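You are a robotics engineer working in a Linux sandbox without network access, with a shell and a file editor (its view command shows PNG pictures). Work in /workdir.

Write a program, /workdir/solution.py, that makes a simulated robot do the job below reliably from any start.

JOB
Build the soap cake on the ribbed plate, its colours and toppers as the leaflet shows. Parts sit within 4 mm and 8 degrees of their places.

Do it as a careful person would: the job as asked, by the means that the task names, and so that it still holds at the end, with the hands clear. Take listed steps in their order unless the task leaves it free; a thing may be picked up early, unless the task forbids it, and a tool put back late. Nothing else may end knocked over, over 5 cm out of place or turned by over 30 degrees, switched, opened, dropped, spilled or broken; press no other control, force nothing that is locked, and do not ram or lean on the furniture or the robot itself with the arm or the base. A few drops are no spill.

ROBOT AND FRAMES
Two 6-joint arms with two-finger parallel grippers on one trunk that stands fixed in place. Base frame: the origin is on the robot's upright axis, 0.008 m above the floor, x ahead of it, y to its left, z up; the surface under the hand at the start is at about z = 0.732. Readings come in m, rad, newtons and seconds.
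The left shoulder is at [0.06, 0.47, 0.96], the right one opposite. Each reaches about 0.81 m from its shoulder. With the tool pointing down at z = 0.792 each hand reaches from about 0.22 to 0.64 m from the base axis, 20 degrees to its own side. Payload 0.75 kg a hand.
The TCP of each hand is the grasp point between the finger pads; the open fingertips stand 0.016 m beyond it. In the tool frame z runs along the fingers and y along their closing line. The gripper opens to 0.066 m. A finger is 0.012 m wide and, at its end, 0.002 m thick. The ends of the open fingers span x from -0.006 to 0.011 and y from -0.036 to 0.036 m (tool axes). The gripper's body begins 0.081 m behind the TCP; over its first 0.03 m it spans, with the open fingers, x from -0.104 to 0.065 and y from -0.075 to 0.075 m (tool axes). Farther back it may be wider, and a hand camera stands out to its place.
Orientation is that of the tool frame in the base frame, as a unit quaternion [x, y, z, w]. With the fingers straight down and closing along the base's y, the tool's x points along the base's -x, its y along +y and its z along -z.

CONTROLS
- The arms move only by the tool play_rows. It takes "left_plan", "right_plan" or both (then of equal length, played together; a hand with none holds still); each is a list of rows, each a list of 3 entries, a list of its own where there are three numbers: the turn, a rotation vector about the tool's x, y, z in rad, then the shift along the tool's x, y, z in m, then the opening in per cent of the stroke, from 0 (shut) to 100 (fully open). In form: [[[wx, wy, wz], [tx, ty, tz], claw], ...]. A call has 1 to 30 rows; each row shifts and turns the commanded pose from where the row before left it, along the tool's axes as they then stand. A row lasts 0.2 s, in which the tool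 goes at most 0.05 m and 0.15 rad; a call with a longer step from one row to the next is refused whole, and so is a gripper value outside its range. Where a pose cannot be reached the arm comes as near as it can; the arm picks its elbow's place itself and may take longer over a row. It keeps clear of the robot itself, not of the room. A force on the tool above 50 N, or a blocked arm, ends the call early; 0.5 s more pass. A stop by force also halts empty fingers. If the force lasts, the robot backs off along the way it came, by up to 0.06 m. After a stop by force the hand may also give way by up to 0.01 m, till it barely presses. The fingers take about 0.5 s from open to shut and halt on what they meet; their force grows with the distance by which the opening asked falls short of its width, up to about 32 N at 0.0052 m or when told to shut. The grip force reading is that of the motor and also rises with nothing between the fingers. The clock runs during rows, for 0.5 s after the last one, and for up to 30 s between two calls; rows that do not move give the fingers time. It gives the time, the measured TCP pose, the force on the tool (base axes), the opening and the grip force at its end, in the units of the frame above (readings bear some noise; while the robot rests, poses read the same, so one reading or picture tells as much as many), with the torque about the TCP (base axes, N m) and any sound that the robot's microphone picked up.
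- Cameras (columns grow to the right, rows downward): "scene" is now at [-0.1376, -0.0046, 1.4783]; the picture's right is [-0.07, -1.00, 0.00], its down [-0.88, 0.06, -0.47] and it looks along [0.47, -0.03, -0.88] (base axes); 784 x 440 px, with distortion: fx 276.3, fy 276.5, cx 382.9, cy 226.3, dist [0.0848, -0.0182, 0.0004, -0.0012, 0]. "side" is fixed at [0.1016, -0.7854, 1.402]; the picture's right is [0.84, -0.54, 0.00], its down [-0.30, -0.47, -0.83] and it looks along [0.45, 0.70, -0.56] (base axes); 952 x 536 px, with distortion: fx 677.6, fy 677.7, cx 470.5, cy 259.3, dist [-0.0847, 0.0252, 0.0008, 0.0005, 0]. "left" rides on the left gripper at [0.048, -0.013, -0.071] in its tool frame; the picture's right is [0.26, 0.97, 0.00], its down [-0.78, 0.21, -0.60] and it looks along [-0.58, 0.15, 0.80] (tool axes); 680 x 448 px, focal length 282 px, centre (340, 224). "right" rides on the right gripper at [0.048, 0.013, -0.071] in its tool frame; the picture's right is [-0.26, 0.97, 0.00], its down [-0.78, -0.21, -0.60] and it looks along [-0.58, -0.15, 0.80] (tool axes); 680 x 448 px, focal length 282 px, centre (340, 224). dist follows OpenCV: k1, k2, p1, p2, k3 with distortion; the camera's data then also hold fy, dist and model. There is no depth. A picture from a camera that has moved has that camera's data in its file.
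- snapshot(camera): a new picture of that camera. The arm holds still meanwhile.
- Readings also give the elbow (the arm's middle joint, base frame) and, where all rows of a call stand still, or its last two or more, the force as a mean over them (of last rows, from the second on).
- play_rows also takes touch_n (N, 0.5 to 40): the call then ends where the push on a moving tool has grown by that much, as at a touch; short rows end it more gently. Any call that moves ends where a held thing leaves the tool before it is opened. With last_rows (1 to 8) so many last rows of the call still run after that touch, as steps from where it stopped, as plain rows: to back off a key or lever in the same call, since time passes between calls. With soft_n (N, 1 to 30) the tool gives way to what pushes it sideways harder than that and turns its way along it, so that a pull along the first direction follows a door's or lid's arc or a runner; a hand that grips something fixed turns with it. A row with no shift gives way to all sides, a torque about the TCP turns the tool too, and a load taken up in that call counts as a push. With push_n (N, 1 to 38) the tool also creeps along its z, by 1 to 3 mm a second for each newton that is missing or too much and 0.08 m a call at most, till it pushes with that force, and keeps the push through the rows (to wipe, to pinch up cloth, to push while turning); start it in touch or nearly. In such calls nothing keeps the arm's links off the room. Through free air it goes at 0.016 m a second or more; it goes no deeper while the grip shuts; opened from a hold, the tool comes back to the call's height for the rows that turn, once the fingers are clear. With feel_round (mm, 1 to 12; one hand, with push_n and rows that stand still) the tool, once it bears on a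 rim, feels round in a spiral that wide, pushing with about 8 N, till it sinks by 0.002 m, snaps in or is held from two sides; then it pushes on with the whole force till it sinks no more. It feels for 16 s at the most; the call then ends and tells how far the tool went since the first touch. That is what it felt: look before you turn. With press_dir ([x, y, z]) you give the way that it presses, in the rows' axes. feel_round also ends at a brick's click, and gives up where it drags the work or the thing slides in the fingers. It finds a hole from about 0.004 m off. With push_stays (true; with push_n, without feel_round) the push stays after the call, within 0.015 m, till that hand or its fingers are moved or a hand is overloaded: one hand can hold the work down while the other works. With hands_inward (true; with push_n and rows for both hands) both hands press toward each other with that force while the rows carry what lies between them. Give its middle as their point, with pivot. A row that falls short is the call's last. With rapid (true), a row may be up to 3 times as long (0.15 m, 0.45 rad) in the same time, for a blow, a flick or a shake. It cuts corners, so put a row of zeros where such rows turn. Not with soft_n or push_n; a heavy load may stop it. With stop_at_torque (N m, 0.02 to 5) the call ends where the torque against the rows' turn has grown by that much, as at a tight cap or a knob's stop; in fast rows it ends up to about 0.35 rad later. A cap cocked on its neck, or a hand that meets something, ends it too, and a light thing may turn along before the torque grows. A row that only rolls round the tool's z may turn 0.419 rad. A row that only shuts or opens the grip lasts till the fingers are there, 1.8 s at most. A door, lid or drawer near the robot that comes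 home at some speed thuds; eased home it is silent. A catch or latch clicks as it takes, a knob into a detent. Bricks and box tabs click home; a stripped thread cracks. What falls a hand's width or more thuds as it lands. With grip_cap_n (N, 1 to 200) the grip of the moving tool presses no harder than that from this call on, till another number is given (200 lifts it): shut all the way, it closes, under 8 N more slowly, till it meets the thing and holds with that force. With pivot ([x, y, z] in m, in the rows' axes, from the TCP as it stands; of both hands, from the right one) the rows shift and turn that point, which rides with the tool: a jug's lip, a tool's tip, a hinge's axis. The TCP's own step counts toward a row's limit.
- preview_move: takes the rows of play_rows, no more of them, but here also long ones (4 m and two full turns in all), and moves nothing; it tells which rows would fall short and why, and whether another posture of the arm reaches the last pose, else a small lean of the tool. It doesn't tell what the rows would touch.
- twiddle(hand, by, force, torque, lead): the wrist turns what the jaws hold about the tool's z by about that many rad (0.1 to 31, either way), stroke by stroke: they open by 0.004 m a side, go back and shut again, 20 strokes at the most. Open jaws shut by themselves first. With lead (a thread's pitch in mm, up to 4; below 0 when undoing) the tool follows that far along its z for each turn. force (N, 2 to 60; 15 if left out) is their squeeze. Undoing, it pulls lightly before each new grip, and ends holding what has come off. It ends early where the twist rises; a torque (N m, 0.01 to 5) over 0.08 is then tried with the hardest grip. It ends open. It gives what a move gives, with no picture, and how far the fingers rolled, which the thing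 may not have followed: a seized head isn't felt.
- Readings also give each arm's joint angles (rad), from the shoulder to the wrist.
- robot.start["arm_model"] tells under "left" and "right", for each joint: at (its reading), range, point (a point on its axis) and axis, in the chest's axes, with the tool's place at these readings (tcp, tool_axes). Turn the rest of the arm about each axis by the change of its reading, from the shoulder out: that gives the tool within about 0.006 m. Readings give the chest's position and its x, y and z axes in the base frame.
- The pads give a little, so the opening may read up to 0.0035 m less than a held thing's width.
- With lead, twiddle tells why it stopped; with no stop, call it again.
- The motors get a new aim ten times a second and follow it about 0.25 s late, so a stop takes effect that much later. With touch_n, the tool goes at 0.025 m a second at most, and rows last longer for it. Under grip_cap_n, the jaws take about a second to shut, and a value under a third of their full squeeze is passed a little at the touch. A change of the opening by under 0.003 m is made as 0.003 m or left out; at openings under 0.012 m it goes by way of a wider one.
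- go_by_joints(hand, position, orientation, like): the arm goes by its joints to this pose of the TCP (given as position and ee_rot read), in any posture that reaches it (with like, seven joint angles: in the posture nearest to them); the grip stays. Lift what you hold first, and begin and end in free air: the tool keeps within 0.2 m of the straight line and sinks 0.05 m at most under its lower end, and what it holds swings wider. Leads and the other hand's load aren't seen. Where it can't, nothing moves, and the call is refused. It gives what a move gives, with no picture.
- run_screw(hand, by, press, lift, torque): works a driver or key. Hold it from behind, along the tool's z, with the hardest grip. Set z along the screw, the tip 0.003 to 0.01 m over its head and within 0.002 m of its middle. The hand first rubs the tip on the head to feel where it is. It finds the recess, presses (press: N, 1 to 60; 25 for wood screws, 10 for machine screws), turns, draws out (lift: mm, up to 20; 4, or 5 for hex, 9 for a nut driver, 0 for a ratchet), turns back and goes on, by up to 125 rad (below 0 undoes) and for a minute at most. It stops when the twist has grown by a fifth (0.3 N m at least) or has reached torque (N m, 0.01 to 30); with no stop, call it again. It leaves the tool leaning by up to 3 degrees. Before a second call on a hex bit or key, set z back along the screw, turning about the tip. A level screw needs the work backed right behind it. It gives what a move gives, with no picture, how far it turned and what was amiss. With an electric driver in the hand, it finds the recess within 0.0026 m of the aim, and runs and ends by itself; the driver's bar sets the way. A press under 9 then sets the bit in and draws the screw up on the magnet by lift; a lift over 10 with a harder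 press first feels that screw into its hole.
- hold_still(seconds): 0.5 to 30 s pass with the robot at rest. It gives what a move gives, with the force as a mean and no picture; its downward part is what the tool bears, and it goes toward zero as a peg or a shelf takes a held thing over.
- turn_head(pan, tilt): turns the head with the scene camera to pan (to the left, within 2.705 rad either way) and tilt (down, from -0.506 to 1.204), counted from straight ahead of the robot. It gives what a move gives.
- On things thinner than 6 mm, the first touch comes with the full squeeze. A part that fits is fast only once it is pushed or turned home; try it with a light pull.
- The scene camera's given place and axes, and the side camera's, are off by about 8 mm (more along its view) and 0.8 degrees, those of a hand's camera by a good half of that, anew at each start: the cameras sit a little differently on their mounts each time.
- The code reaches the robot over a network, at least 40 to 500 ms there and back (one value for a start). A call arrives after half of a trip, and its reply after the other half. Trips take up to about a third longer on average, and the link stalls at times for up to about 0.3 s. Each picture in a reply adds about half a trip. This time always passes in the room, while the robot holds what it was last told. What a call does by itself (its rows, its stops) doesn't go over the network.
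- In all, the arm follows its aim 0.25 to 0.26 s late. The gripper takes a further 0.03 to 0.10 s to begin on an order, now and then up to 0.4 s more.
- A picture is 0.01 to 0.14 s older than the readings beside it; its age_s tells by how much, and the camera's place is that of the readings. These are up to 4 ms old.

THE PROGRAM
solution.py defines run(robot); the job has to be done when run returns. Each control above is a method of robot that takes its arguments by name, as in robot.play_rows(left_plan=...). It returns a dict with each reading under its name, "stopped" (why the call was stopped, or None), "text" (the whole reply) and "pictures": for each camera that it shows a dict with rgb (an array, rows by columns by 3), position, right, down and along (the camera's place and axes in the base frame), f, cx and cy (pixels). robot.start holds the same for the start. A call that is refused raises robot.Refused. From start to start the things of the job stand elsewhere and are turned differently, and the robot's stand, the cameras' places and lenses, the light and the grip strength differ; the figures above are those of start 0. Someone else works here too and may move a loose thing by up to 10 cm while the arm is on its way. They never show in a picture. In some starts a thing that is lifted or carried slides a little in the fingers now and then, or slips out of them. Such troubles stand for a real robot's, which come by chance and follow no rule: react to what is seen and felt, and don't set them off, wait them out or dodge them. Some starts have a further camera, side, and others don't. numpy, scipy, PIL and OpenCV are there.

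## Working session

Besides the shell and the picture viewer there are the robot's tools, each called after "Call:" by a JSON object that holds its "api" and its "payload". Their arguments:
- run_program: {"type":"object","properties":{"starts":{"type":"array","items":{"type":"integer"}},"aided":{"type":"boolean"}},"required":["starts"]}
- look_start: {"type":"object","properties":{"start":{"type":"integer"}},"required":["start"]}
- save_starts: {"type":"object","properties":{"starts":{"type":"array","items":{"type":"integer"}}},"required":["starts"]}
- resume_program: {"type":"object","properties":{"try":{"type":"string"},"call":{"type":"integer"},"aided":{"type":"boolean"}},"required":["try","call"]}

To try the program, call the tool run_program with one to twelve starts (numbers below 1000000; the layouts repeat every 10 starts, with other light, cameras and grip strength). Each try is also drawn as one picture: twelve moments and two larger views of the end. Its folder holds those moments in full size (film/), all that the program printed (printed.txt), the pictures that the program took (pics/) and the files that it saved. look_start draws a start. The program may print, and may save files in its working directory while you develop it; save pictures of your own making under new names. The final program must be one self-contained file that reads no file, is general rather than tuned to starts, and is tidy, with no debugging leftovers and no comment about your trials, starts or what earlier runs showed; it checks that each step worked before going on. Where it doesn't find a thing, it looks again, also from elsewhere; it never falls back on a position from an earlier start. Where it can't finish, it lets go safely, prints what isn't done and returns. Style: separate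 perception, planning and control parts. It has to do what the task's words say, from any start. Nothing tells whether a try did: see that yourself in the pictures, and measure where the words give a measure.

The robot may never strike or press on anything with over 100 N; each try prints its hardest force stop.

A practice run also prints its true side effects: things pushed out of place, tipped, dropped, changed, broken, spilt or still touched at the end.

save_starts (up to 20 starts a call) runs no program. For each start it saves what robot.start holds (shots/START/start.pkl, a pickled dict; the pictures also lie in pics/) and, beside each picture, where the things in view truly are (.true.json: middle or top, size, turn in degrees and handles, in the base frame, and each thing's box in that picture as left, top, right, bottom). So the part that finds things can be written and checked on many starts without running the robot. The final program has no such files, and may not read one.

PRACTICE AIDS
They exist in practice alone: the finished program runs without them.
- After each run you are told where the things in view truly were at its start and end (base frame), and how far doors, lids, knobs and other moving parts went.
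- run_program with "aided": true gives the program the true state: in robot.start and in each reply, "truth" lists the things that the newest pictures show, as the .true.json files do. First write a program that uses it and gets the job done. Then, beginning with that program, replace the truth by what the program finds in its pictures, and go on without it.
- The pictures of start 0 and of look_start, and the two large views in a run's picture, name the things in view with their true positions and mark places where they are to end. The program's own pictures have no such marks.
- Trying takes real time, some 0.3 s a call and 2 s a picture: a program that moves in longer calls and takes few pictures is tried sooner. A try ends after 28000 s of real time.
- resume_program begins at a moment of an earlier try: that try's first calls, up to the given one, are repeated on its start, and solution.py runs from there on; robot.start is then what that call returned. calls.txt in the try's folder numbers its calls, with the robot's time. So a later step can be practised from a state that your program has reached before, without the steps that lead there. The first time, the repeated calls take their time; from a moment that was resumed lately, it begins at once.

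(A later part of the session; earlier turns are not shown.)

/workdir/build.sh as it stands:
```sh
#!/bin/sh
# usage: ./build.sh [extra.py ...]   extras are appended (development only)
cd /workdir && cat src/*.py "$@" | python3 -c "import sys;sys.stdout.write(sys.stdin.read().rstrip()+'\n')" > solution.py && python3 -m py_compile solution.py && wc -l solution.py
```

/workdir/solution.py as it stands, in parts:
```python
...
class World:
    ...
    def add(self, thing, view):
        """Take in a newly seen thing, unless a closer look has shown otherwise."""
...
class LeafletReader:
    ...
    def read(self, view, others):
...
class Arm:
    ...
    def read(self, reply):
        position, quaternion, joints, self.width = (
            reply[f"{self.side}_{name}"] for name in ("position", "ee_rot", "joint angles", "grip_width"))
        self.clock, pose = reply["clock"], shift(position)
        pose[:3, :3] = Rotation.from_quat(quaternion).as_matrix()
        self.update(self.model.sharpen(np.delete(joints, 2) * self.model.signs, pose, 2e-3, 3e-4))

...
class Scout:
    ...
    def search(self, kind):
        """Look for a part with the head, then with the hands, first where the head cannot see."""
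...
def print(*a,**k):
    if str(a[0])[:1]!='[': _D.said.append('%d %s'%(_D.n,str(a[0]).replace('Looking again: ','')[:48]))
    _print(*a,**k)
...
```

```bash
cd /workdir && head -c 3000 runs/026_start17783/printed.txt; echo; ./build.sh && python3 - <<'E'
import ast,re
s=open('solution.py').read()
t=ast.parse(s)
names=set()
for n in ast.walk(t):
    if isinstance(n,(ast.FunctionDef,ast.ClassDef)): names.add(n.name)
for n in t.body:
    if isinstance(n,ast.Assign):
        for x in ast.walk(n):
            if isinstance(x,ast.Name) and isinstance(x.ctx,ast.Store): names.add(x.id)
    if isinstance(n,(ast.Import,ast.ImportFrom)):
        for a in n.names: names.add(a.asname or a.name)
print('unused',[n for n in names if len(re.findall(r'\b'+re.escape(n)+r'\b',s))<2])
print('maxlen',max(len(l) for l in s.splitlines()))
print([ (i,l) for i,l in enumerate(s.splitlines()) if re.search(r'open\(|imwrite|pickle|truth|start \d|run \d',l)])
E
```

```text
[4] survey [ 0.485 -0.096  0.743] {'rack of 5': 1, 'rack of 4': 1, 'rose': 1, 'berry': 4, 'swirl': 4}
[4] TAKE the white swirl in slot 6 ('white', 'swirl') [ 0.546 -0.25   0.761] tilt 0
[4]   plan right famfull skew0 lean30 cost1.4 q[ 0.26  0.7   1.63  0.83  0.55 -1.46]
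[10]   plan right famfull skew0 lean54 cost3.8 q[0.22 1.12 0.84 0.61 1.53 0.74]
[14]   CREEPS True 1064.2
[14]   plan right famfull skew0 lean80 cost8.0 q[0.28 1.1  0.86 0.52 1.58 0.48]
[18]   CREEPS True 1071.1
[19]   keep [ 495.304 -234.849  754.386] tilt 106 head -17 sup 0.97 [(array([-0.7, -5.8,  2.4]), 112)]
[20]     align [-1.2 -0.8 -2. ] 1
[21]   keep [ 490.68  -233.06   754.484] tilt 106 head -17 sup 0.95 [(array([-0.3, -5.1,  2.5]), 112)]
[22]     align [ 0.1 -0.6 -0.8] 1
[23]   keep [ 488.673 -232.455  754.53 ] tilt 106 head -17 sup 0.97 [(array([-0.3, -5.5,  2.5]), 112)]
[24]     align [-0.7  0.7  0.5] 1
[25]   keep [ 486.617 -231.574  754.475] tilt 106 head -16 sup 0.93 [(array([-0.4, -4.6,  2.5]), 112)]
[26]     align [0.1 0.6 2.7] 1
[27]   keep [ 484.738 -231.014  754.429] tilt 106 head -16 sup 0.91 [(array([-0.3, -5. ,  2.4]), 112)]
[28]     align [ 0.3 -0.3  0.6] 1
[29]   keep [ 482.978 -230.551  754.375] tilt 106 head -16 sup 0.91 [(array([-1. , -4.6,  2.4]), 112)]
[32]   grip 22.4
[34]     inhand True [-0.2  1.7  1.3 -0.4  0.5 -0.1] sup 0.90 47
[34]   put True right famfull skew0 lean80 cost7.6 q[ 0.25  1.02  1.22  1.27  1.47 -2.29]
[37]     inhand True [-0.1  2.   0.7 -0.2 -0.2  0. ] sup 0.83 48
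[37]     cake [ 0.2  0.2 -0.  -0.9  0.2  0.4] sup 0.90 251 part [  6.  -11.2  -0.   10.7   6.1  56.7]
[37]   JUDGE wedge 6 True [-0.2  0.2 -0.2  1.8  0.4  0.5] sup 1.00 42
[38]     align [ 1.  -0.4 -0.4] 1
[39]     align [ 0.2 -0.7 -1.4] 1
[40]     inhand True [-0.1  1.3  0.1  0.3  0.  -0. ] sup 0.85 33
[40]     cake [ 0.1 -0.1 -0.   0.3 -0.1  0.1] sup 0.83 208 part [  5.6 -10.2   0.    1.    0.   43.2]
[40]   JUDGE wedge 6 True [ 0.   0.1 -0.3  1.   0.2  0.3] sup 1.00 49
[41]     align [-0.3 -0.3  0.4] 1
[44]     cake [-0. -0.  0.  0.  0.  0.] sup 0.54 79 part [ 5.1 -8.5  0.  -0.4 -0.5  5. ]
[44]     inhand True [-0.  -0.1 -0.3  0.2  0.2  0.2] sup 0.95 18
[50]   JUDGE swirl 6 True [-0.2 -0.1  0.  -0.8 -1.2 -0. ] sup 0.97 40
[50] TAKE the white swirl in slot 0 ('white', 'swirl') [ 0.286 -0.246  0.761] tilt 0
[50]   plan right famfull skew0 lean30 cost1.4 q[ 1.    0.53  1.99 -0.37  1.02  2.59]
[54]     align [-1.   1.3 -0.2] 1
[56]     align [-0.  -0.5 -0.2] 1
[58]     align [ 0.5 -0.4 -0.1] 1
[60]   grip 22.6
[62]     inhand True [ 0.4  0.  -0.1  0.1 -0.2 -0.3] sup 1.00 49
[62]   put True right famfull skew0 lean30 cost1.1 q[ 0.7   0.74  1.36 -0.27  0.55  0.58]
[65]     inhand True [ 0.1 -0.9  0.1  0.1  0.1 -0.2] sup 0.94 46
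[65]     cake [-0.4  0.2  1.3  1.6 -1.9 -1.7] sup 0.71 96 part [ 0.7 -0.9 -0.  -8.4 -2.9 68.1]
[65]   JUDGE wedge 0 True [ 0.7 -0.2 -1.1 -2.4 -0.1  2. ] sup 0.97 39
[67]     align [0.5 0.8 0. ] 2
[68]     align [0.5 0.1 1. ] 1
[69]     inhand True [ 
2838 solution.py
unused ['__str__']
maxlen 111
[]
```

```bash
cd /workdir && cat src/60_control.py src/70_scouting.py
```

```text
# =============================================================================
# Control: moving the arms and the head
# =============================================================================

class Lag:
    """Learns how far beyond its goal each joint has to be commanded.

    That is the sum of a drifting offset, a share of the joint's load, and its friction.
    """
    NOISE = np.array([1.7, 3.5, 3, 3, 3, 3]) * 1e-3

    def __init__(self):
        self.terms = np.transpose([[0, -7, 0, 0, 0, 0], [0, -2, -2, 0, 0, 0],
                                   [1.5, 15, 5, 1, 1, 1]]) * 1e-3
        spread = np.transpose([[4, 6, 5, 4, 4, 4], [0, 1, 1.5, 0, 0, 0], [1, 4, 3, 1, 1, 1]]) * 1e-3
        self.doubt = spread[:, :, None] ** 2 * np.eye(3)

    def predict(self, torque, way):
        return self.terms[:, 0] + self.terms[:, 1] * torque + self.terms[:, 2] * way

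    def learn(self, torque, way, lag, travelled):
        self.doubt[:, 0, 0] += 0.0007 ** 2 + 0.003 ** 2 * travelled
        causes = np.column_stack([np.ones(6), torque, way])
        spread = np.einsum("jab,jb->ja", self.doubt, causes)
        gain = spread * ((np.abs(way) == 1) / ((spread * causes).sum(1) + self.NOISE ** 2))[:, None]
        self.terms += gain * (lag - self.predict(torque, way)).clip(-0.02, 0.02)[:, None]
        self.doubt -= gain[:, :, None] * spread[:, None]


class Arm:
    """One arm. Its poses are true ones; it works out what the motors have to be told."""

    def __init__(self, robot, side):
        self.robot, self.side = robot, side
        self.model, self.lag = ArmModel(side, robot.start), Lag()
        self.light = None                   # how its camera sees colours
        self.load = self.in_hand = None     # the held part, and its pose in the tool frame
        self.opening = STROKE
        self.read(robot.start)
        self.command, self.in_step, self.parked = self.q, False, False

    def read(self, reply):
        position, quaternion, joints, self.width = (
            reply[f"{self.side}_{name}"] for name in ("position", "ee_rot", "joint angles", "grip_width"))
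        self.clock, pose = reply["clock"], shift(position)
        pose[:3, :3] = Rotation.from_quat(quaternion).as_matrix()
        self.update(self.model.sharpen(np.delete(joints, 2) * self.model.signs, pose, 2e-3, 3e-4))

    def update(self, q):
        self.q, self.tool = q, self.model.tool(q)
        if self.load:
            self.load.pose = self.tool @ self.in_hand

    def look(self):
        picture = self.robot.snapshot(camera=self.side)["pictures"][self.side]
        self.update(self.model.sharpen(self.q, camera_pose(picture) @ inv(self.model.mount), 3e-4, 1e-4))
        fingers = Thing(fingers_shape(self.width), "white", self.tool)
        return View(picture, self.model.camera(self.q), self.light, fingers)

    def rows_needed(self, command):
        """How many rows the way to a command takes; far out, the shoulder lifts the core only slowly."""
        stride = length((self.model.nominal(command) - self.model.nominal(self.command))[:3, 3])
        strained = self.load and self.load.shape.name == "core" and abs(self.model.gravity(command)[1]) > 9.2
        lift = self.command[1] - command[1] if strained else 0
        return int(max(stride / 0.035, np.abs(command - self.command).sum() / 0.145, lift / 0.006)) + 1

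    def play(self, commands, **options):
        rows, claw = [], float(np.clip(100 * self.opening / STROKE, 0, 100))
        for command in np.clip(commands, JOINT_MIN, JOINT_MAX):
            postures = np.linspace(self.command, command, self.rows_needed(command) + 1)
            poses = np.array([self.model.nominal(q) for q in postures])
            steps = [untwist(step).tolist() for step in inv(poses[:-1]) @ poses[1:]]
            rows += [[step[:3], step[3:], claw] for step in steps]
            self.command = command
        rows += [[[0] * 3, [0] * 3, claw]] * 3      # time for the arm to come to rest
        self.parked = False
        for first in range(0, len(rows), 30):
            reply = self.robot.play_rows(**{f"{self.side}_plan": rows[first:first + 30]}, **options)
            self.read(reply)
            if reply["stopped"]:
                self.command = self.q + self.lag.predict(self.model.gravity(self.q), 0)
                self.in_step = False
                raise Trouble(f"the {self.side} arm was stopped: {reply['stopped']}")

    def get_in_step(self):
        """Rows are relative, so the commanded pose has to be set anew once it is in doubt."""
        pose = self.model.nominal(self.command)
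        with suppress(self.robot.Refused):
            reply = self.robot.go_by_joints(
                hand=self.side, position=pose[:3, 3].tolist(),
                orientation=Rotation.from_matrix(pose[:3, :3]).as_quat().tolist(),
                like=np.insert(self.command * self.model.signs, 2, 0).tolist())
            self.read(reply)
            self.in_step = not reply["stopped"]

    def follow(self, path, free=True):
        """Go through some postures; `free` tells that the hand touches nothing at the end."""
        start, way, commands = self.q, np.zeros(6), []
        for before, q in zip([start, *path], path):
            way, torque = np.clip(way + (q - before) / 0.001, -1, 1), self.model.gravity(q)
            commands.append(q + self.lag.predict(torque, way))
        self.play(commands)
        if free:
            self.lag.learn(torque, way, self.command - self.q, length(self.q - start))
            self.in_step &= np.abs(self.q - path[-1]).max() < 0.03

    def line_to(self, tool, point=PAD):
        """Postures that take a point of the tool along a straight line."""
        spin = untwist(inv(self.tool) @ tool) * [1, 1, 1, 0, 0, 0]
        way = carry(tool, point) - carry(self.tool, point)
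        path = [self.q]
        for share in np.linspace(0, 1, int(length(way) / (8 * MM) + length(spin) / 0.1) + 2)[1:]:
            pose = shift(share * way) @ self.tool @ about(point, twist(share * spin))
            path.append(self.model.solve(pose, path[-1], point))
        return path[1:]

    def glide(self, tool, point=PAD, free=True):
        self.follow(self.line_to(tool, point), free)

    def align(self, tool, point, tolerance, tries=5):
        """Glide, and correct till the point is in place; gives what it still misses by."""
        for _ in range(tries):
            self.glide(tool, point)
            miss = carry(self.tool, point) - carry(tool, point)
            if length(miss * [1, 1, 0.4]) < tolerance:
                break
        return miss

    def rise(self, height):
        self.glide(shift(height * Z) @ self.tool)

    def squeeze(self, force):
        self.play([self.command], grip_cap_n=force)

    def grip(self):
        """Shut the fingers gently, then firmly."""
        self.opening = 0
        self.squeeze(6)
        self.squeeze(20)

    def release(self):
        self.load, self.opening = None, opening_for(self.width, taking=False)
        self.play([self.command])


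class Body:
    """Both arms and the head. One arm works at a time, and the other waits aside."""

    def __init__(self, robot, world):
        self.robot, self.world = robot, world
        self.arms = {side: Arm(robot, side) for side in ("left", "right")}
        self.models = [arm.model for arm in self.arms.values()]
        self.head_error, self.head_light = np.eye(4), None

    def move(self, arm, q):
        load = carry(arm.in_hand, arm.load.shape.corners) if arm.load else ()
        arm.follow(route(arm.model, arm.q, q, max(arm.width, arm.opening),
                         self.world.others(arm.load), self.world.level, load))
        if not arm.in_step:
            arm.get_in_step()

    def park(self, but=None):
        for arm in self.arms.values():
            if arm is not but and not arm.parked:
                spot = [0.27, 0.62 * arm.model.outward, self.world.level + 0.18]
                self.move(arm, arm.model.postures(tool_pose(spot, 0, 0)))
                arm.parked = True

    def travel(self, arm, q):
        self.park(but=arm)
        self.move(arm, q)

    def look_from(self, side, q):
        self.travel(self.arms[side], q)
        return self.arms[side].look()

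    def overview(self, pan=0.0, tilt=0.85):
        """The head camera's view of the table, with both arms out of the way."""
        self.park()
        self.robot.turn_head(pan=pan, tilt=tilt)
        picture = self.robot.snapshot(camera="scene")["pictures"]["scene"]
        view = View(picture, camera_pose(picture) @ self.head_error)
        if not self.world.built:        # only the bare plate tells how white looks
            self.head_light = measure_light([view], self.world.plate.centre, 0.26)
        view.balance(self.head_light)
        return view


# =============================================================================
# Control: looking round
# =============================================================================

GAZES = [(0.0, 0.85), (0.15, 0.95), (-0.15, 0.75), (0.0, 1.05), (0.3, 0.8), (-0.3, 0.9)]


class Scout:
    """Moves the cameras to find out what the job needs to know."""

    def __init__(self, body):
        self.body, self.world = body, body.world
        self.rng = np.random.default_rng(0)
        self.verdicts = Counter()       # on each place, in the inspection that is under way

    def get_bearings(self):
        """Find plate and leaflet, calibrate the arms on the plate, and take stock of the table."""
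        for gaze in GAZES:
            if self.find_landmarks(self.body.overview(*gaze)) and self.calibrate_cameras(gaze):
                return
        raise Trouble("the plate and the leaflet were not found")

    def find_landmarks(self, view):
        world = self.world
        world.leaflet = find_leaflet(view, world.level)
        if not (world.leaflet and world.find_cake(view, height_doubt=25)):
            return False
        world.rescale(stand_on(world.plate, view.eye, world.level))
        return True

    def sight_plate_all_round(self, arm):
        plate, postures, views = self.world.plate, [], []
        for q in varied_viewpoints(arm.model, self.world, 10, self.rng):
            views.append(self.body.look_from(arm.side, q))
            postures.append(arm.q)
        arm.light = measure_light(views, plate.centre, 0.13)
        for q, view in zip(postures, views):
            view.balance(arm.light)
            yield sight_plate(arm.model, q, view, plate)

    def calibrate_cameras(self, gaze):
        """Tells whether it worked; it does not if the plate was moved meanwhile."""
        body, world = self.body, self.world
        rough, sightings = world.plate.pose, []
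        for arm in body.arms.values():
            own = list(filter(None, self.sight_plate_all_round(arm)))
            if len(own) < 7:
                return False
            sightings += own
        view = body.overview(*gaze)
        if not world.find_cake(view) or length((world.plate.pose - rough)[:2, 3]) > 5 * MM:
            return False
        pose = calibrate(body.models, sightings, rough)[0]
        sightings += filter(None, [sight_fingers(each.model, each.q, each.view) for each in sightings[::3]])
        pose, factor, misfits = calibrate(body.models, sightings, pose)
        error = aim_error(view, world.plate.pose[:3, 3], pose[:3, 3], factor)
        body.head_error, view.pose = body.head_error @ error, view.pose @ error
        world.rescale(factor)
        world.plate.pose, world.level = pose, pose[2, 3]
        world.leaflet, world.loose = find_leaflet(view, world.level), []
        world.table = view.on_level(table_outline(view), world.level)
        world.review(view)
        return world.leaflet and np.percentile(misfits, 75) < 6

    def read_leaflet(self):
        """The steps of the leaflet, each as the places that it fills; two readings must agree."""
        world, readings = self.world, []
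        reader = LeafletReader(world.leaflet)
        for _ in range(30):
            with suppress(Trouble):
                view = self.look_at(reader.targets(), 0.42, leans=(15, 60))
                reader.read(view, world.others(world.leaflet))
            if not reader.unread:
                steps, reader = reader.steps(), LeafletReader(world.leaflet)
                if steps and steps in readings:
                    return steps
                readings.append(steps)
        raise Trouble("the leaflet could not be read")

    def survey(self):
        """A new look at the whole table, after something was not as expected."""
        world, before = self.world, self.world.plate.pose
        known = np.array([thing.centre for thing in world.things])
        for gaze in GAZES:
            view = self.body.overview(*gaze)
            if world.find_cake(view):
                change = untwist(inv(before) @ world.plate.pose)
                if length(change[3:5]) < 5 * MM and abs(change[2]) < 5 * DEG:
                    world.move_cake(before)     # the hands' cameras have measured it more finely
                world.review(view)
                for thing in world.loose:
                    thing.strayed |= length(known - thing.centre).min() > 0.01
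                return view
        raise Trouble("the plate is not to be seen")

    def look_at(self, points, within, **wishes):
        """A hand's picture that shows as many of some points as can be."""
        viewpoint = best_viewpoint(self.body.models, self.world, points, within, self.rng, **wishes)
        if not viewpoint:
            raise Trouble("no hand can look there")
        return self.body.look_from(*viewpoint)

    def close_up(self, part, earlier=None):
        top = part.corners[part.corners[:, 2].argmax()] + 3 * MM * Z
        return self.look_at(top[None], 0.24, leans=(0, 60), earlier=earlier)

    def examine(self, part, views):
        """The part as the last of some views shows it; a toppled one gets a look from its side, too."""
        part = self.world.find_again(views, part)
        if part.toppled and len(views) == 1:
            with suppress(Trouble):
                views.append(self.close_up(part, earlier=views[0]))
                self.world.orient(views, part)
        return part

    def inspect(self):
        """Look at the unsure places till it is clear of each whether it is well filled."""
        world, verdicts = self.world, self.verdicts
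        while world.unsure:
            places = sorted(world.unsure, key=lambda place: (place.name in HEADS, str(place)))
            tops = [carry(world.seat(place), np.array([0.02, 0, world.shapes[place.name].height + MM]))
                    for place in places]
            view = self.look_at(np.array(tops), 0.25, earlier=world.glimpses.get(places[0]))
            world.check_cake(view)
            for place in filter(world.unsure.__contains__, places):
                verdicts[place, world.judge(view, place)] += 1
                if verdicts[place, None] > 6 + 2 * verdicts[place, False]:
                    world.unsure.discard(place)
                if verdicts[place, False] > world.credit(place):
                    world.vacate(place)
                    world.review(view)
        verdicts.clear()

    def search(self, kind):
        """Look for a part with the head, then with the hands, first where the head cannot see."""
        world, overview = self.world, self.survey()
        spots = world.table_spots(0.025, inset=-0.06) + 0.015 * Z
        spots = spots[(PLATFORM.distance(spots) > 0.01) & (world.leaflet.distance(spots) > 0)]
        weights = np.where(overview.shows(spots, world.things, 12 * MM), 1.0, 3.0)
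        for _ in range(16):
            if world.parts(kind):
                return
            view = self.look_at(spots, 0.33, weights=weights)
            world.review(view)
            weights[view.shows(spots, world.things, 0) & (length(spots - view.eye) < 0.33)] *= 0.1
        if not world.parts(kind):
            world.refuted.clear()
            raise Trouble("no {} {} is to be found".format(*kind))
```

```bash
cd /workdir && cat src/75_handling.py src/80_job.py
```

```text
# =============================================================================
# Control: taking parts and putting them in place
# =============================================================================

EMPTY_GRIP = 4 * MM     # shut fingers that are nearer than this hold nothing
GRIP_DELAY = 3.5        # seconds from a last look till the fingers have shut


class Handler:
    """Takes and places parts, and checks each move with the hand's camera."""

    def __init__(self, body, scout):
        self.body, self.world, self.scout = body, body.world, scout
        self.shunned = []       # postures in which something has gone wrong
        self.pushed = set()     # kinds of things; a rack is nudged only once, so it stays about in place

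    @contextmanager
    def trying(self, stand):
        try:
            yield self.body.arms[stand.side]
        except Trouble:
            self.shunned.append((stand.side, stand.q))
            raise

    def transfer(self, part, place, in_hand=None):
        seat = release_pose(place, self.world) if place else None
        return Transfer(self.body.models, self.world, part, seat, self.shunned, in_hand)

    def hover(self, arm, tool, near):
        self.body.travel(arm, arm.model.solve(tool, near))
        return arm.look()

    def take(self, part, place, anyhow=False):
        """Take a part so that it can go on to its place; with no place, just to move it away."""
        world, views = self.world, []
        for attempt in range(4):
            stand = self.transfer(part, place).take()
            if stand is None or stand.grasp.doubtful and not anyhow:
                raise Blocked(f"no hand can take the {part.shape.name} as it would have to")
            with self.trying(stand) as arm:
                arm.opening, expected = opening_for(stand.grasp.width, taking=True), part.pose
                posture = lookout(arm.model, world, stand, part, arm.opening)
                view = self.body.look_from(arm.side, posture)
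                views.append(view)
                part = self.scout.examine(part, views)
                if view is not views[-1]:
                    continue
                creeping = part.toppled and self.creeps(arm, part, view)
                if creeping:
                    views = [view]
                    world.orient(views, part)
                tool = least_move(part.shape, expected, part.pose) @ stand.tool
                change = untwist(shift(-PAD) @ inv(stand.tool) @ tool @ shift(PAD)) / (1 + attempt)
                as_planned = length(change[:3]) < 8 * DEG and (creeping or length(change[3:]) < 6 * MM)
                if as_planned and self.has_room(arm, part, tool):
                    if creeping:
                        self.catch(arm, part, tool)
                    else:
                        self.close_in(arm, part, tool, views[-3:] if part.shape.name in HEADS else [view])
                    return self.lift(arm, part, stand.grasp.width)
        raise Trouble(f"the {part.shape.name} seems to lie differently at each look")

    def has_room(self, arm, part, tool):
        return spare_room(tool[None], arm.opening, self.world.others(part), self.world.level) > -3 * MM

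    def creeps(self, arm, part, view):
        """Tells whether a part has moved on since the hand took a view from where it still stands."""
        arm.play([arm.command])
        earlier, now = (self.world.offset_of(each, part) for each in (view, arm.look()))
        return length(now - earlier) > 2.5 * MM

    def close_in(self, arm, part, tool, views):
        """Bring the open fingers round a part, looking at it again on the way."""
        world = self.world
        for distance in (clearance(tool, part), 0):
            arm.align(backed(tool, distance), PAD, 2 * MM, tries=3)
            views.append(arm.look())
            before, presence = part.pose, world.presence(views[-1], part)
            if presence is not None and presence < 0.35:
                raise Trouble(f"the {part.shape.name} is no longer where it was")
            if distance and part.shape.name in HEADS:
                world.orient(views, part)
            if (before[:3, 2] @ part.pose[:3, 2] < np.cos(20 * DEG)
                    or not fit(views[-3:], [part], world.things, rest_doubt(part, world.level, 3)).good):
                raise Trouble(f"the {part.shape.name} lies otherwise than it seemed")
            tool = least_move(part.shape, before, part.pose) @ tool
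        if length(arm.align(tool, PAD, 1.0 * MM)) > 4.5 * MM:
            raise Trouble(f"the fingers do not get round the {part.shape.name}")

    def catch(self, arm, part, tool):
        """Bring the open fingers round a creeping part, where it will be by the time they have shut."""
        lead, above = np.zeros(3), clearance(tool, part)
        tool = self.world.keep_up(arm.look(), part) @ tool
        for distance in (above + 0.01, above, above / 2, 0, 0):
            clock, centre, aim = arm.clock, part.centre, backed(shift(lead) @ tool, distance)
            if not self.has_room(arm, part, aim):
                raise Trouble(f"the {part.shape.name} has crept too near to something")
            arm.align(aim, PAD, 2 * MM, tries=2)
            tool = self.world.keep_up(arm.look(), part) @ tool
            lead = (lead + GRIP_DELAY * (part.centre - centre) * [1, 1, 0] / (arm.clock - clock)) / 2
        part.pose = shift(lead) @ part.pose
        arm.glide(shift(lead) @ tool)

    def lift(self, arm, part, width):
        arm.grip()
        if abs(arm.width + 2 * MM - width) > 6 * MM:
            raise Trouble(f"the fingers did not close on the {part.shape.name} as planned")
        arm.load, arm.in_hand = part, centred(part.shape, inv(arm.tool) @ part.pose)
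        self.world.forget(part)
        self.world.held = [part]
        arm.rise(0.055)
        self.check_load(arm, arm.look())

    def check_load(self, arm, view):
        """Measure how the part sits in the fingers; a white one may not show against white."""
        felt = arm.load.colour == "white" and arm.width > EMPTY_GRIP
        if not (find_in_hand(view, arm.load, arm.tool, self.world.things) or felt):
            raise Trouble(f"the {arm.load.shape.name} is not in the fingers as it was")
        arm.in_hand = inv(arm.tool) @ arm.load.pose

    def deliver(self, place):
        """Bring the held part to its place, or to a spot from which it can be taken better."""
        arm = next(arm for arm in self.body.arms.values() if arm.load)
        stand, final = self.transfer(arm.load, place, arm.in_hand).put(arm.side)
        if stand is None:
            stand, final = self.transfer(arm.load, None, arm.in_hand).put(arm.side)
        if stand is None:
            raise Trouble(f"there is no room to set the {arm.load.shape.name} down")
        with self.trying(stand):
            if final:
                self.insert(arm, stand, place)
            else:
                self.set_down(arm, stand)

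    def let_go(self, arm):
        self.world.held = []
        arm.release()
        arm.glide(backed(arm.tool, 0.06))
        return arm.look()

    def set_down(self, arm, stand):
        part, world = arm.load, self.world
        pose = stand.tool @ inv(stand.grasp.pose)

        def over_table(height):
            tool = holding(part.shape, pose, arm.in_hand, stand.tool)
            lowest = carry(tool @ arm.in_hand, part.shape.corners)[:, 2].min()
            return shift((world.level + height - lowest) * Z) @ tool

        view = self.hover(arm, backed(over_table(0), 0.07), stand.q)
        with suppress(Trouble):
            self.check_load(arm, view)
        world.review(view)
        if spare_room(over_table(2 * MM)[None], opening_for(arm.width, taking=False), world.others(part),
                      world.level - 3 * MM, carry(arm.in_hand, part.shape.corners)) < -MM:
            raise Trouble("the spot is not free")
        arm.align(over_table(0.05), PAD, 3 * MM)
        arm.align(over_table(5 * MM), PAD, 1.5 * MM)
        arm.glide(over_table(-2 * MM), free=False)
        if part.toppled:        # in a loose grip it swings till it rests on both its ends
            arm.squeeze(2)
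            arm.glide(over_table(-4 * MM), free=False)
        view = self.let_go(arm)
        part.pose, part.seen_from = at_rest(part.shape, part.pose, world.level), np.inf
        world.loose.append(part)
        world.review(view)

    def check_socket(self, arm, view, place):
        self.check_load(arm, view)
        self.world.check_cake(view)
        if place.name in HEADS and self.world.judge(view, self.world.below(place)) is False:
            self.world.unsure.add(self.world.below(place))
            raise Trouble(f"{self.world.below(place)} does not seem to sit right")

    def insert(self, arm, stand, place):
        part, world = arm.load, self.world
        lip = socket_depth(place, world)
        slant = tipped(part.shape, (inv(world.seat(place)) @ stand.tool @ inv(stand.grasp.pose))[:3, 2])

        def over_seat(height):
            """The tool's pose, and the point of its frame that has to be right."""
            pose = entering(place, world, slant, height)
            return holding(part.shape, pose, arm.in_hand, stand.tool), arm.in_hand[:3, 3]

        top = max(thing.corners[:, 2].max() for thing in world.cake)
        clear = max(top - world.seat(place)[2, 3], lip) + 12 * MM
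        world.level_cake()
        self.check_socket(arm, self.hover(arm, backed(over_seat(clear)[0], 0.02), stand.q), place)
        arm.align(*over_seat(clear), 1.5 * MM)
        for radius in (1.2, 1.6, 2.4, 1.2, 2.8):
            eye_over_lip = (over_seat(0)[0] @ arm.model.mount - world.seat(place))[2, 3]
            arm.align(*over_seat(lip + max(5 * MM, 25 * MM - eye_over_lip)), 1.5 * MM)
            view = arm.look()
            self.check_load(arm, view)
            if world.track_cake(view) and place.name in HEADS:
                world.judge(view, world.below(place))
            if world.unsure or length(arm.align(*over_seat(lip + 3 * MM), 0.8 * MM)) > 12 * MM:
                break
            self.work_in(arm, over_seat, lip, radius * MM)
            arm.glide(*over_seat(3 * MM if place.name in HEADS else -MM), free=False)
            if self.height_over_seat(arm, place) - slant[2, 3] < min(lip - 2.5 * MM, 10 * MM):
                return self.leave_in(arm, place)
            arm.glide(*over_seat(lip + 3 * MM))
        raise Trouble(f"{place} does not go in")

    def height_over_seat(self, arm, place):
        """The greater of what the hand's pose and the sight of the half hidden part tell."""
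        view = arm.look()
        self.world.track_cake(view)
        seen = replace(arm.load)
        find_in_hand(view, seen, arm.tool, self.world.others(arm.load))
        return max(arm.load.pose[2, 3], seen.pose[2, 3]) - self.world.seat(place)[2, 3]

    def work_in(self, arm, over_seat, lip, radius):
        """Lower the part past the socket's lip in small circles, so that it finds its way in."""
        upper, point = over_seat(lip + 1.5 * MM)
        ends = [arm.model.solve(tool, arm.q, point) for tool in (upper, over_seat(lip - 3 * MM)[0])]
        share = np.linspace(0, 1, 21)
        circles = np.tile(ring(7), (3, 1)) * radius * np.minimum(1, 4 * (1 - share))[:, None]
        nimble = np.array([1, 0, 0.3, 1, 1, 0])
        rates = np.linalg.pinv(arm.model.jacobian(arm.q, point)[3:] * nimble, 0.05) * nimble[:, None]
        arm.follow(np.linspace(*ends, len(share)) + circles @ rates.T, free=False)

    def leave_in(self, arm, place):
        """Let the part go; its place stays unsure till a picture has shown it well filled."""
        world = self.world
        world.built[place] = replace(arm.load, pose=world.seat(place), seen_from=np.inf)
        world.unsure.add(place)
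        view = self.let_go(arm)
        if world.track_cake(view):
            world.judge(view, place)

    def make_way(self, part, place):
        """Move what blocks a part; failing that, move the part as best can be, or draw the plate nearer."""
        world, models = self.world, self.body.models
        blockers = things_in_the_way(models, world, part, place)
        racks = [thing for thing in blockers if thing.shape.name in RACKS]
        parts = [thing for thing in blockers if thing not in racks]
        for rack in racks:
            if rack.kind not in self.pushed:
                self.shove([rack], strokes_on_rack(models, world, rack, part))
        if np.isfinite(self.transfer(part, place).finish).any():
            parts.append(part)
        for thing in parts:
            with suppress(Blocked):
                return self.take(thing, place if thing is part else None, anyhow=True)
        for thing in parts:
            self.shove([thing], strokes_on_part(models, world, thing))
        if not parts:
            self.shove(world.cake, strokes_on_plate(models, world, place))
        raise Trouble(f"the {part.shape.name} cannot be brought to its place as things lie")

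    def shove(self, moved, strokes):
        """Make the best of some strokes, if any can be made; then things have to be looked at anew."""
        strokes = list(strokes)
        plan = strokes and best_shove(self.body.models, self.world, moved, strokes)
        if plan:
            side, q, start, end = plan
            arm = self.body.arms[side]
            arm.opening, moved[0].seen_from = 0, np.inf
            self.body.travel(arm, arm.model.solve(backed(start, 0.07), q))
            arm.align(backed(start, 0.015), PAD, 1.5 * MM)
            arm.align(start, PAD, 1.0 * MM, tries=3)
            self.pushed.add(moved[0].kind)
            arm.glide(end, free=False)
            raise Trouble(f"the {moved[0].shape.name} had to be pushed a little")

    def get_clear(self):
        """After trouble: open empty hands, and take them up from the work."""
        for arm in self.body.arms.values():
            if arm.load:
                arm.play([arm.command])
            if arm.load and arm.width < EMPTY_GRIP:
                arm.load, self.world.held = None, []
            if not arm.load and arm.opening == 0 and arm.width > 1.5 * MM:
                arm.release()
            height = carry(arm.tool, PAD)[2] - self.world.level
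            if height < 0.13:
                arm.rise(0.14 - height)


# =============================================================================
# The job
# =============================================================================

TRIES_PER_PLACE = 24


class Job:
    """Goes through the leaflet's steps, always starting from what the cameras have shown."""

    def __init__(self, robot):
        self.world = World()
        self.body = Body(robot, self.world)
        self.scout = Scout(self.body)
        self.handler = Handler(self.body, self.scout)
        self.steps = []
        self.errands = []       # where to try to bring the held part, before it is put aside
        self.examined = None    # the blocked part, once a close look has made sure how it lies
        self.rescues = Counter()

    def open_places(self):
        """The unfilled places of the first step that is not finished."""
        for step in self.steps:
            places = [place for place in step if place not in self.world.built]
            if places:
                return places
        return []

    def fetch(self, places):
        """Take a part for one of the places, or do what brings that nearer."""
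        world, kind = self.world, places[0].kind
        if not world.parts(kind):
            self.scout.search(kind)
        part, place = pair_up(self.body.models, world, world.parts(kind), places)
        try:
            self.errands = [place, place]
            self.handler.take(part, place)
        except Blocked:
            part = min(world.parts(kind), key=lambda other: length(other.centre - part.centre))
            self.errands, examined, self.examined = [], self.examined, None
            if part is examined:
                self.handler.make_way(part, place)
            else:
                self.examined = self.scout.examine(part, [self.scout.close_up(part)])

    def rescue(self, part):
        """Take a part early, to put it where it stays within reach."""
        self.rescues[part.kind] += 1
        self.errands = []
        if part.seen_from > 0.3:
            self.scout.examine(part, [self.scout.close_up(part)])
        else:
            self.handler.take(part, None)

    def advance(self):
        world, places = self.world, self.open_places()
        if world.unsure:
            self.scout.inspect()
        elif world.held:
            place = self.errands.pop() if self.errands else None
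            self.handler.deliver(place if place in places else None)
        else:
            for part in parts_to_rescue(self.body.models, world, self.steps):
                if self.rescues[part.kind] < 5:
                    return self.rescue(part)
            self.fetch(places)

    def recover(self):
        """After trouble, take stock anew; a part that has slipped out may be in its place."""
        self.handler.get_clear()
        self.scout.survey()
        places = self.open_places()
        if places and not self.world.held:
            on_table = [part for part in self.world.parts(places[0].kind) if not self.world.on_cake(part)]
            if len(on_table) < len(places):
                self.world.unsure.update(places)

    def build(self):
        """Fill all places; it is done when a last inspection has found every part in its own."""
        world, tries, troubled, inspected = self.world, Counter(), False, False
        while self.open_places() or world.unsure or not inspected:
            if not (self.open_places() or inspected):
                world.unsure = set(world.built)
            inspected = not self.open_places()
            tries[len(world.built)] += not world.held or troubled
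            if tries[len(world.built)] > TRIES_PER_PLACE:
                raise Trouble("there is no headway after many tries")
            try:
                if troubled:
                    self.recover()
                self.advance()
                troubled = False
            except (Trouble, self.body.robot.Refused) as trouble:
                print(f"Looking again: {trouble}.")
                troubled = True

    def wind_up(self):
        """Leave with empty hands, clear of the work."""
        for _ in range(4):
            with suppress(Trouble, self.body.robot.Refused):
                self.handler.get_clear()
                if self.world.held:
                    self.handler.deliver(None)
                return self.body.park()

    def run(self):
        try:
            for arm in self.body.arms.values():
                arm.get_in_step()
            self.scout.get_bearings()
            self.steps = self.scout.read_leaflet()
            self.build()
            print("The cake is built.")
        except (Trouble, self.body.robot.Refused) as trouble:
            undone = [str(place) for step in self.steps for place in step
                      if place not in self.world.built or place in self.world.unsure]
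            print(f"Stopping: {trouble}. Not done: {', '.join(undone) or 'the whole cake'}.")
        self.wind_up()


def run(robot):
    Job(robot).run()
```

```bash
cd /workdir && cp solution.py bak/solution_027.py && rm -rf bak/src_k && cp -r src bak/src_k && md5sum solution.py && df -h . | tail -1
```

```text
382473a93acd9d841eb96c911ecdae62  solution.py
/dev/vda        252G   12G   70G  15% /
```

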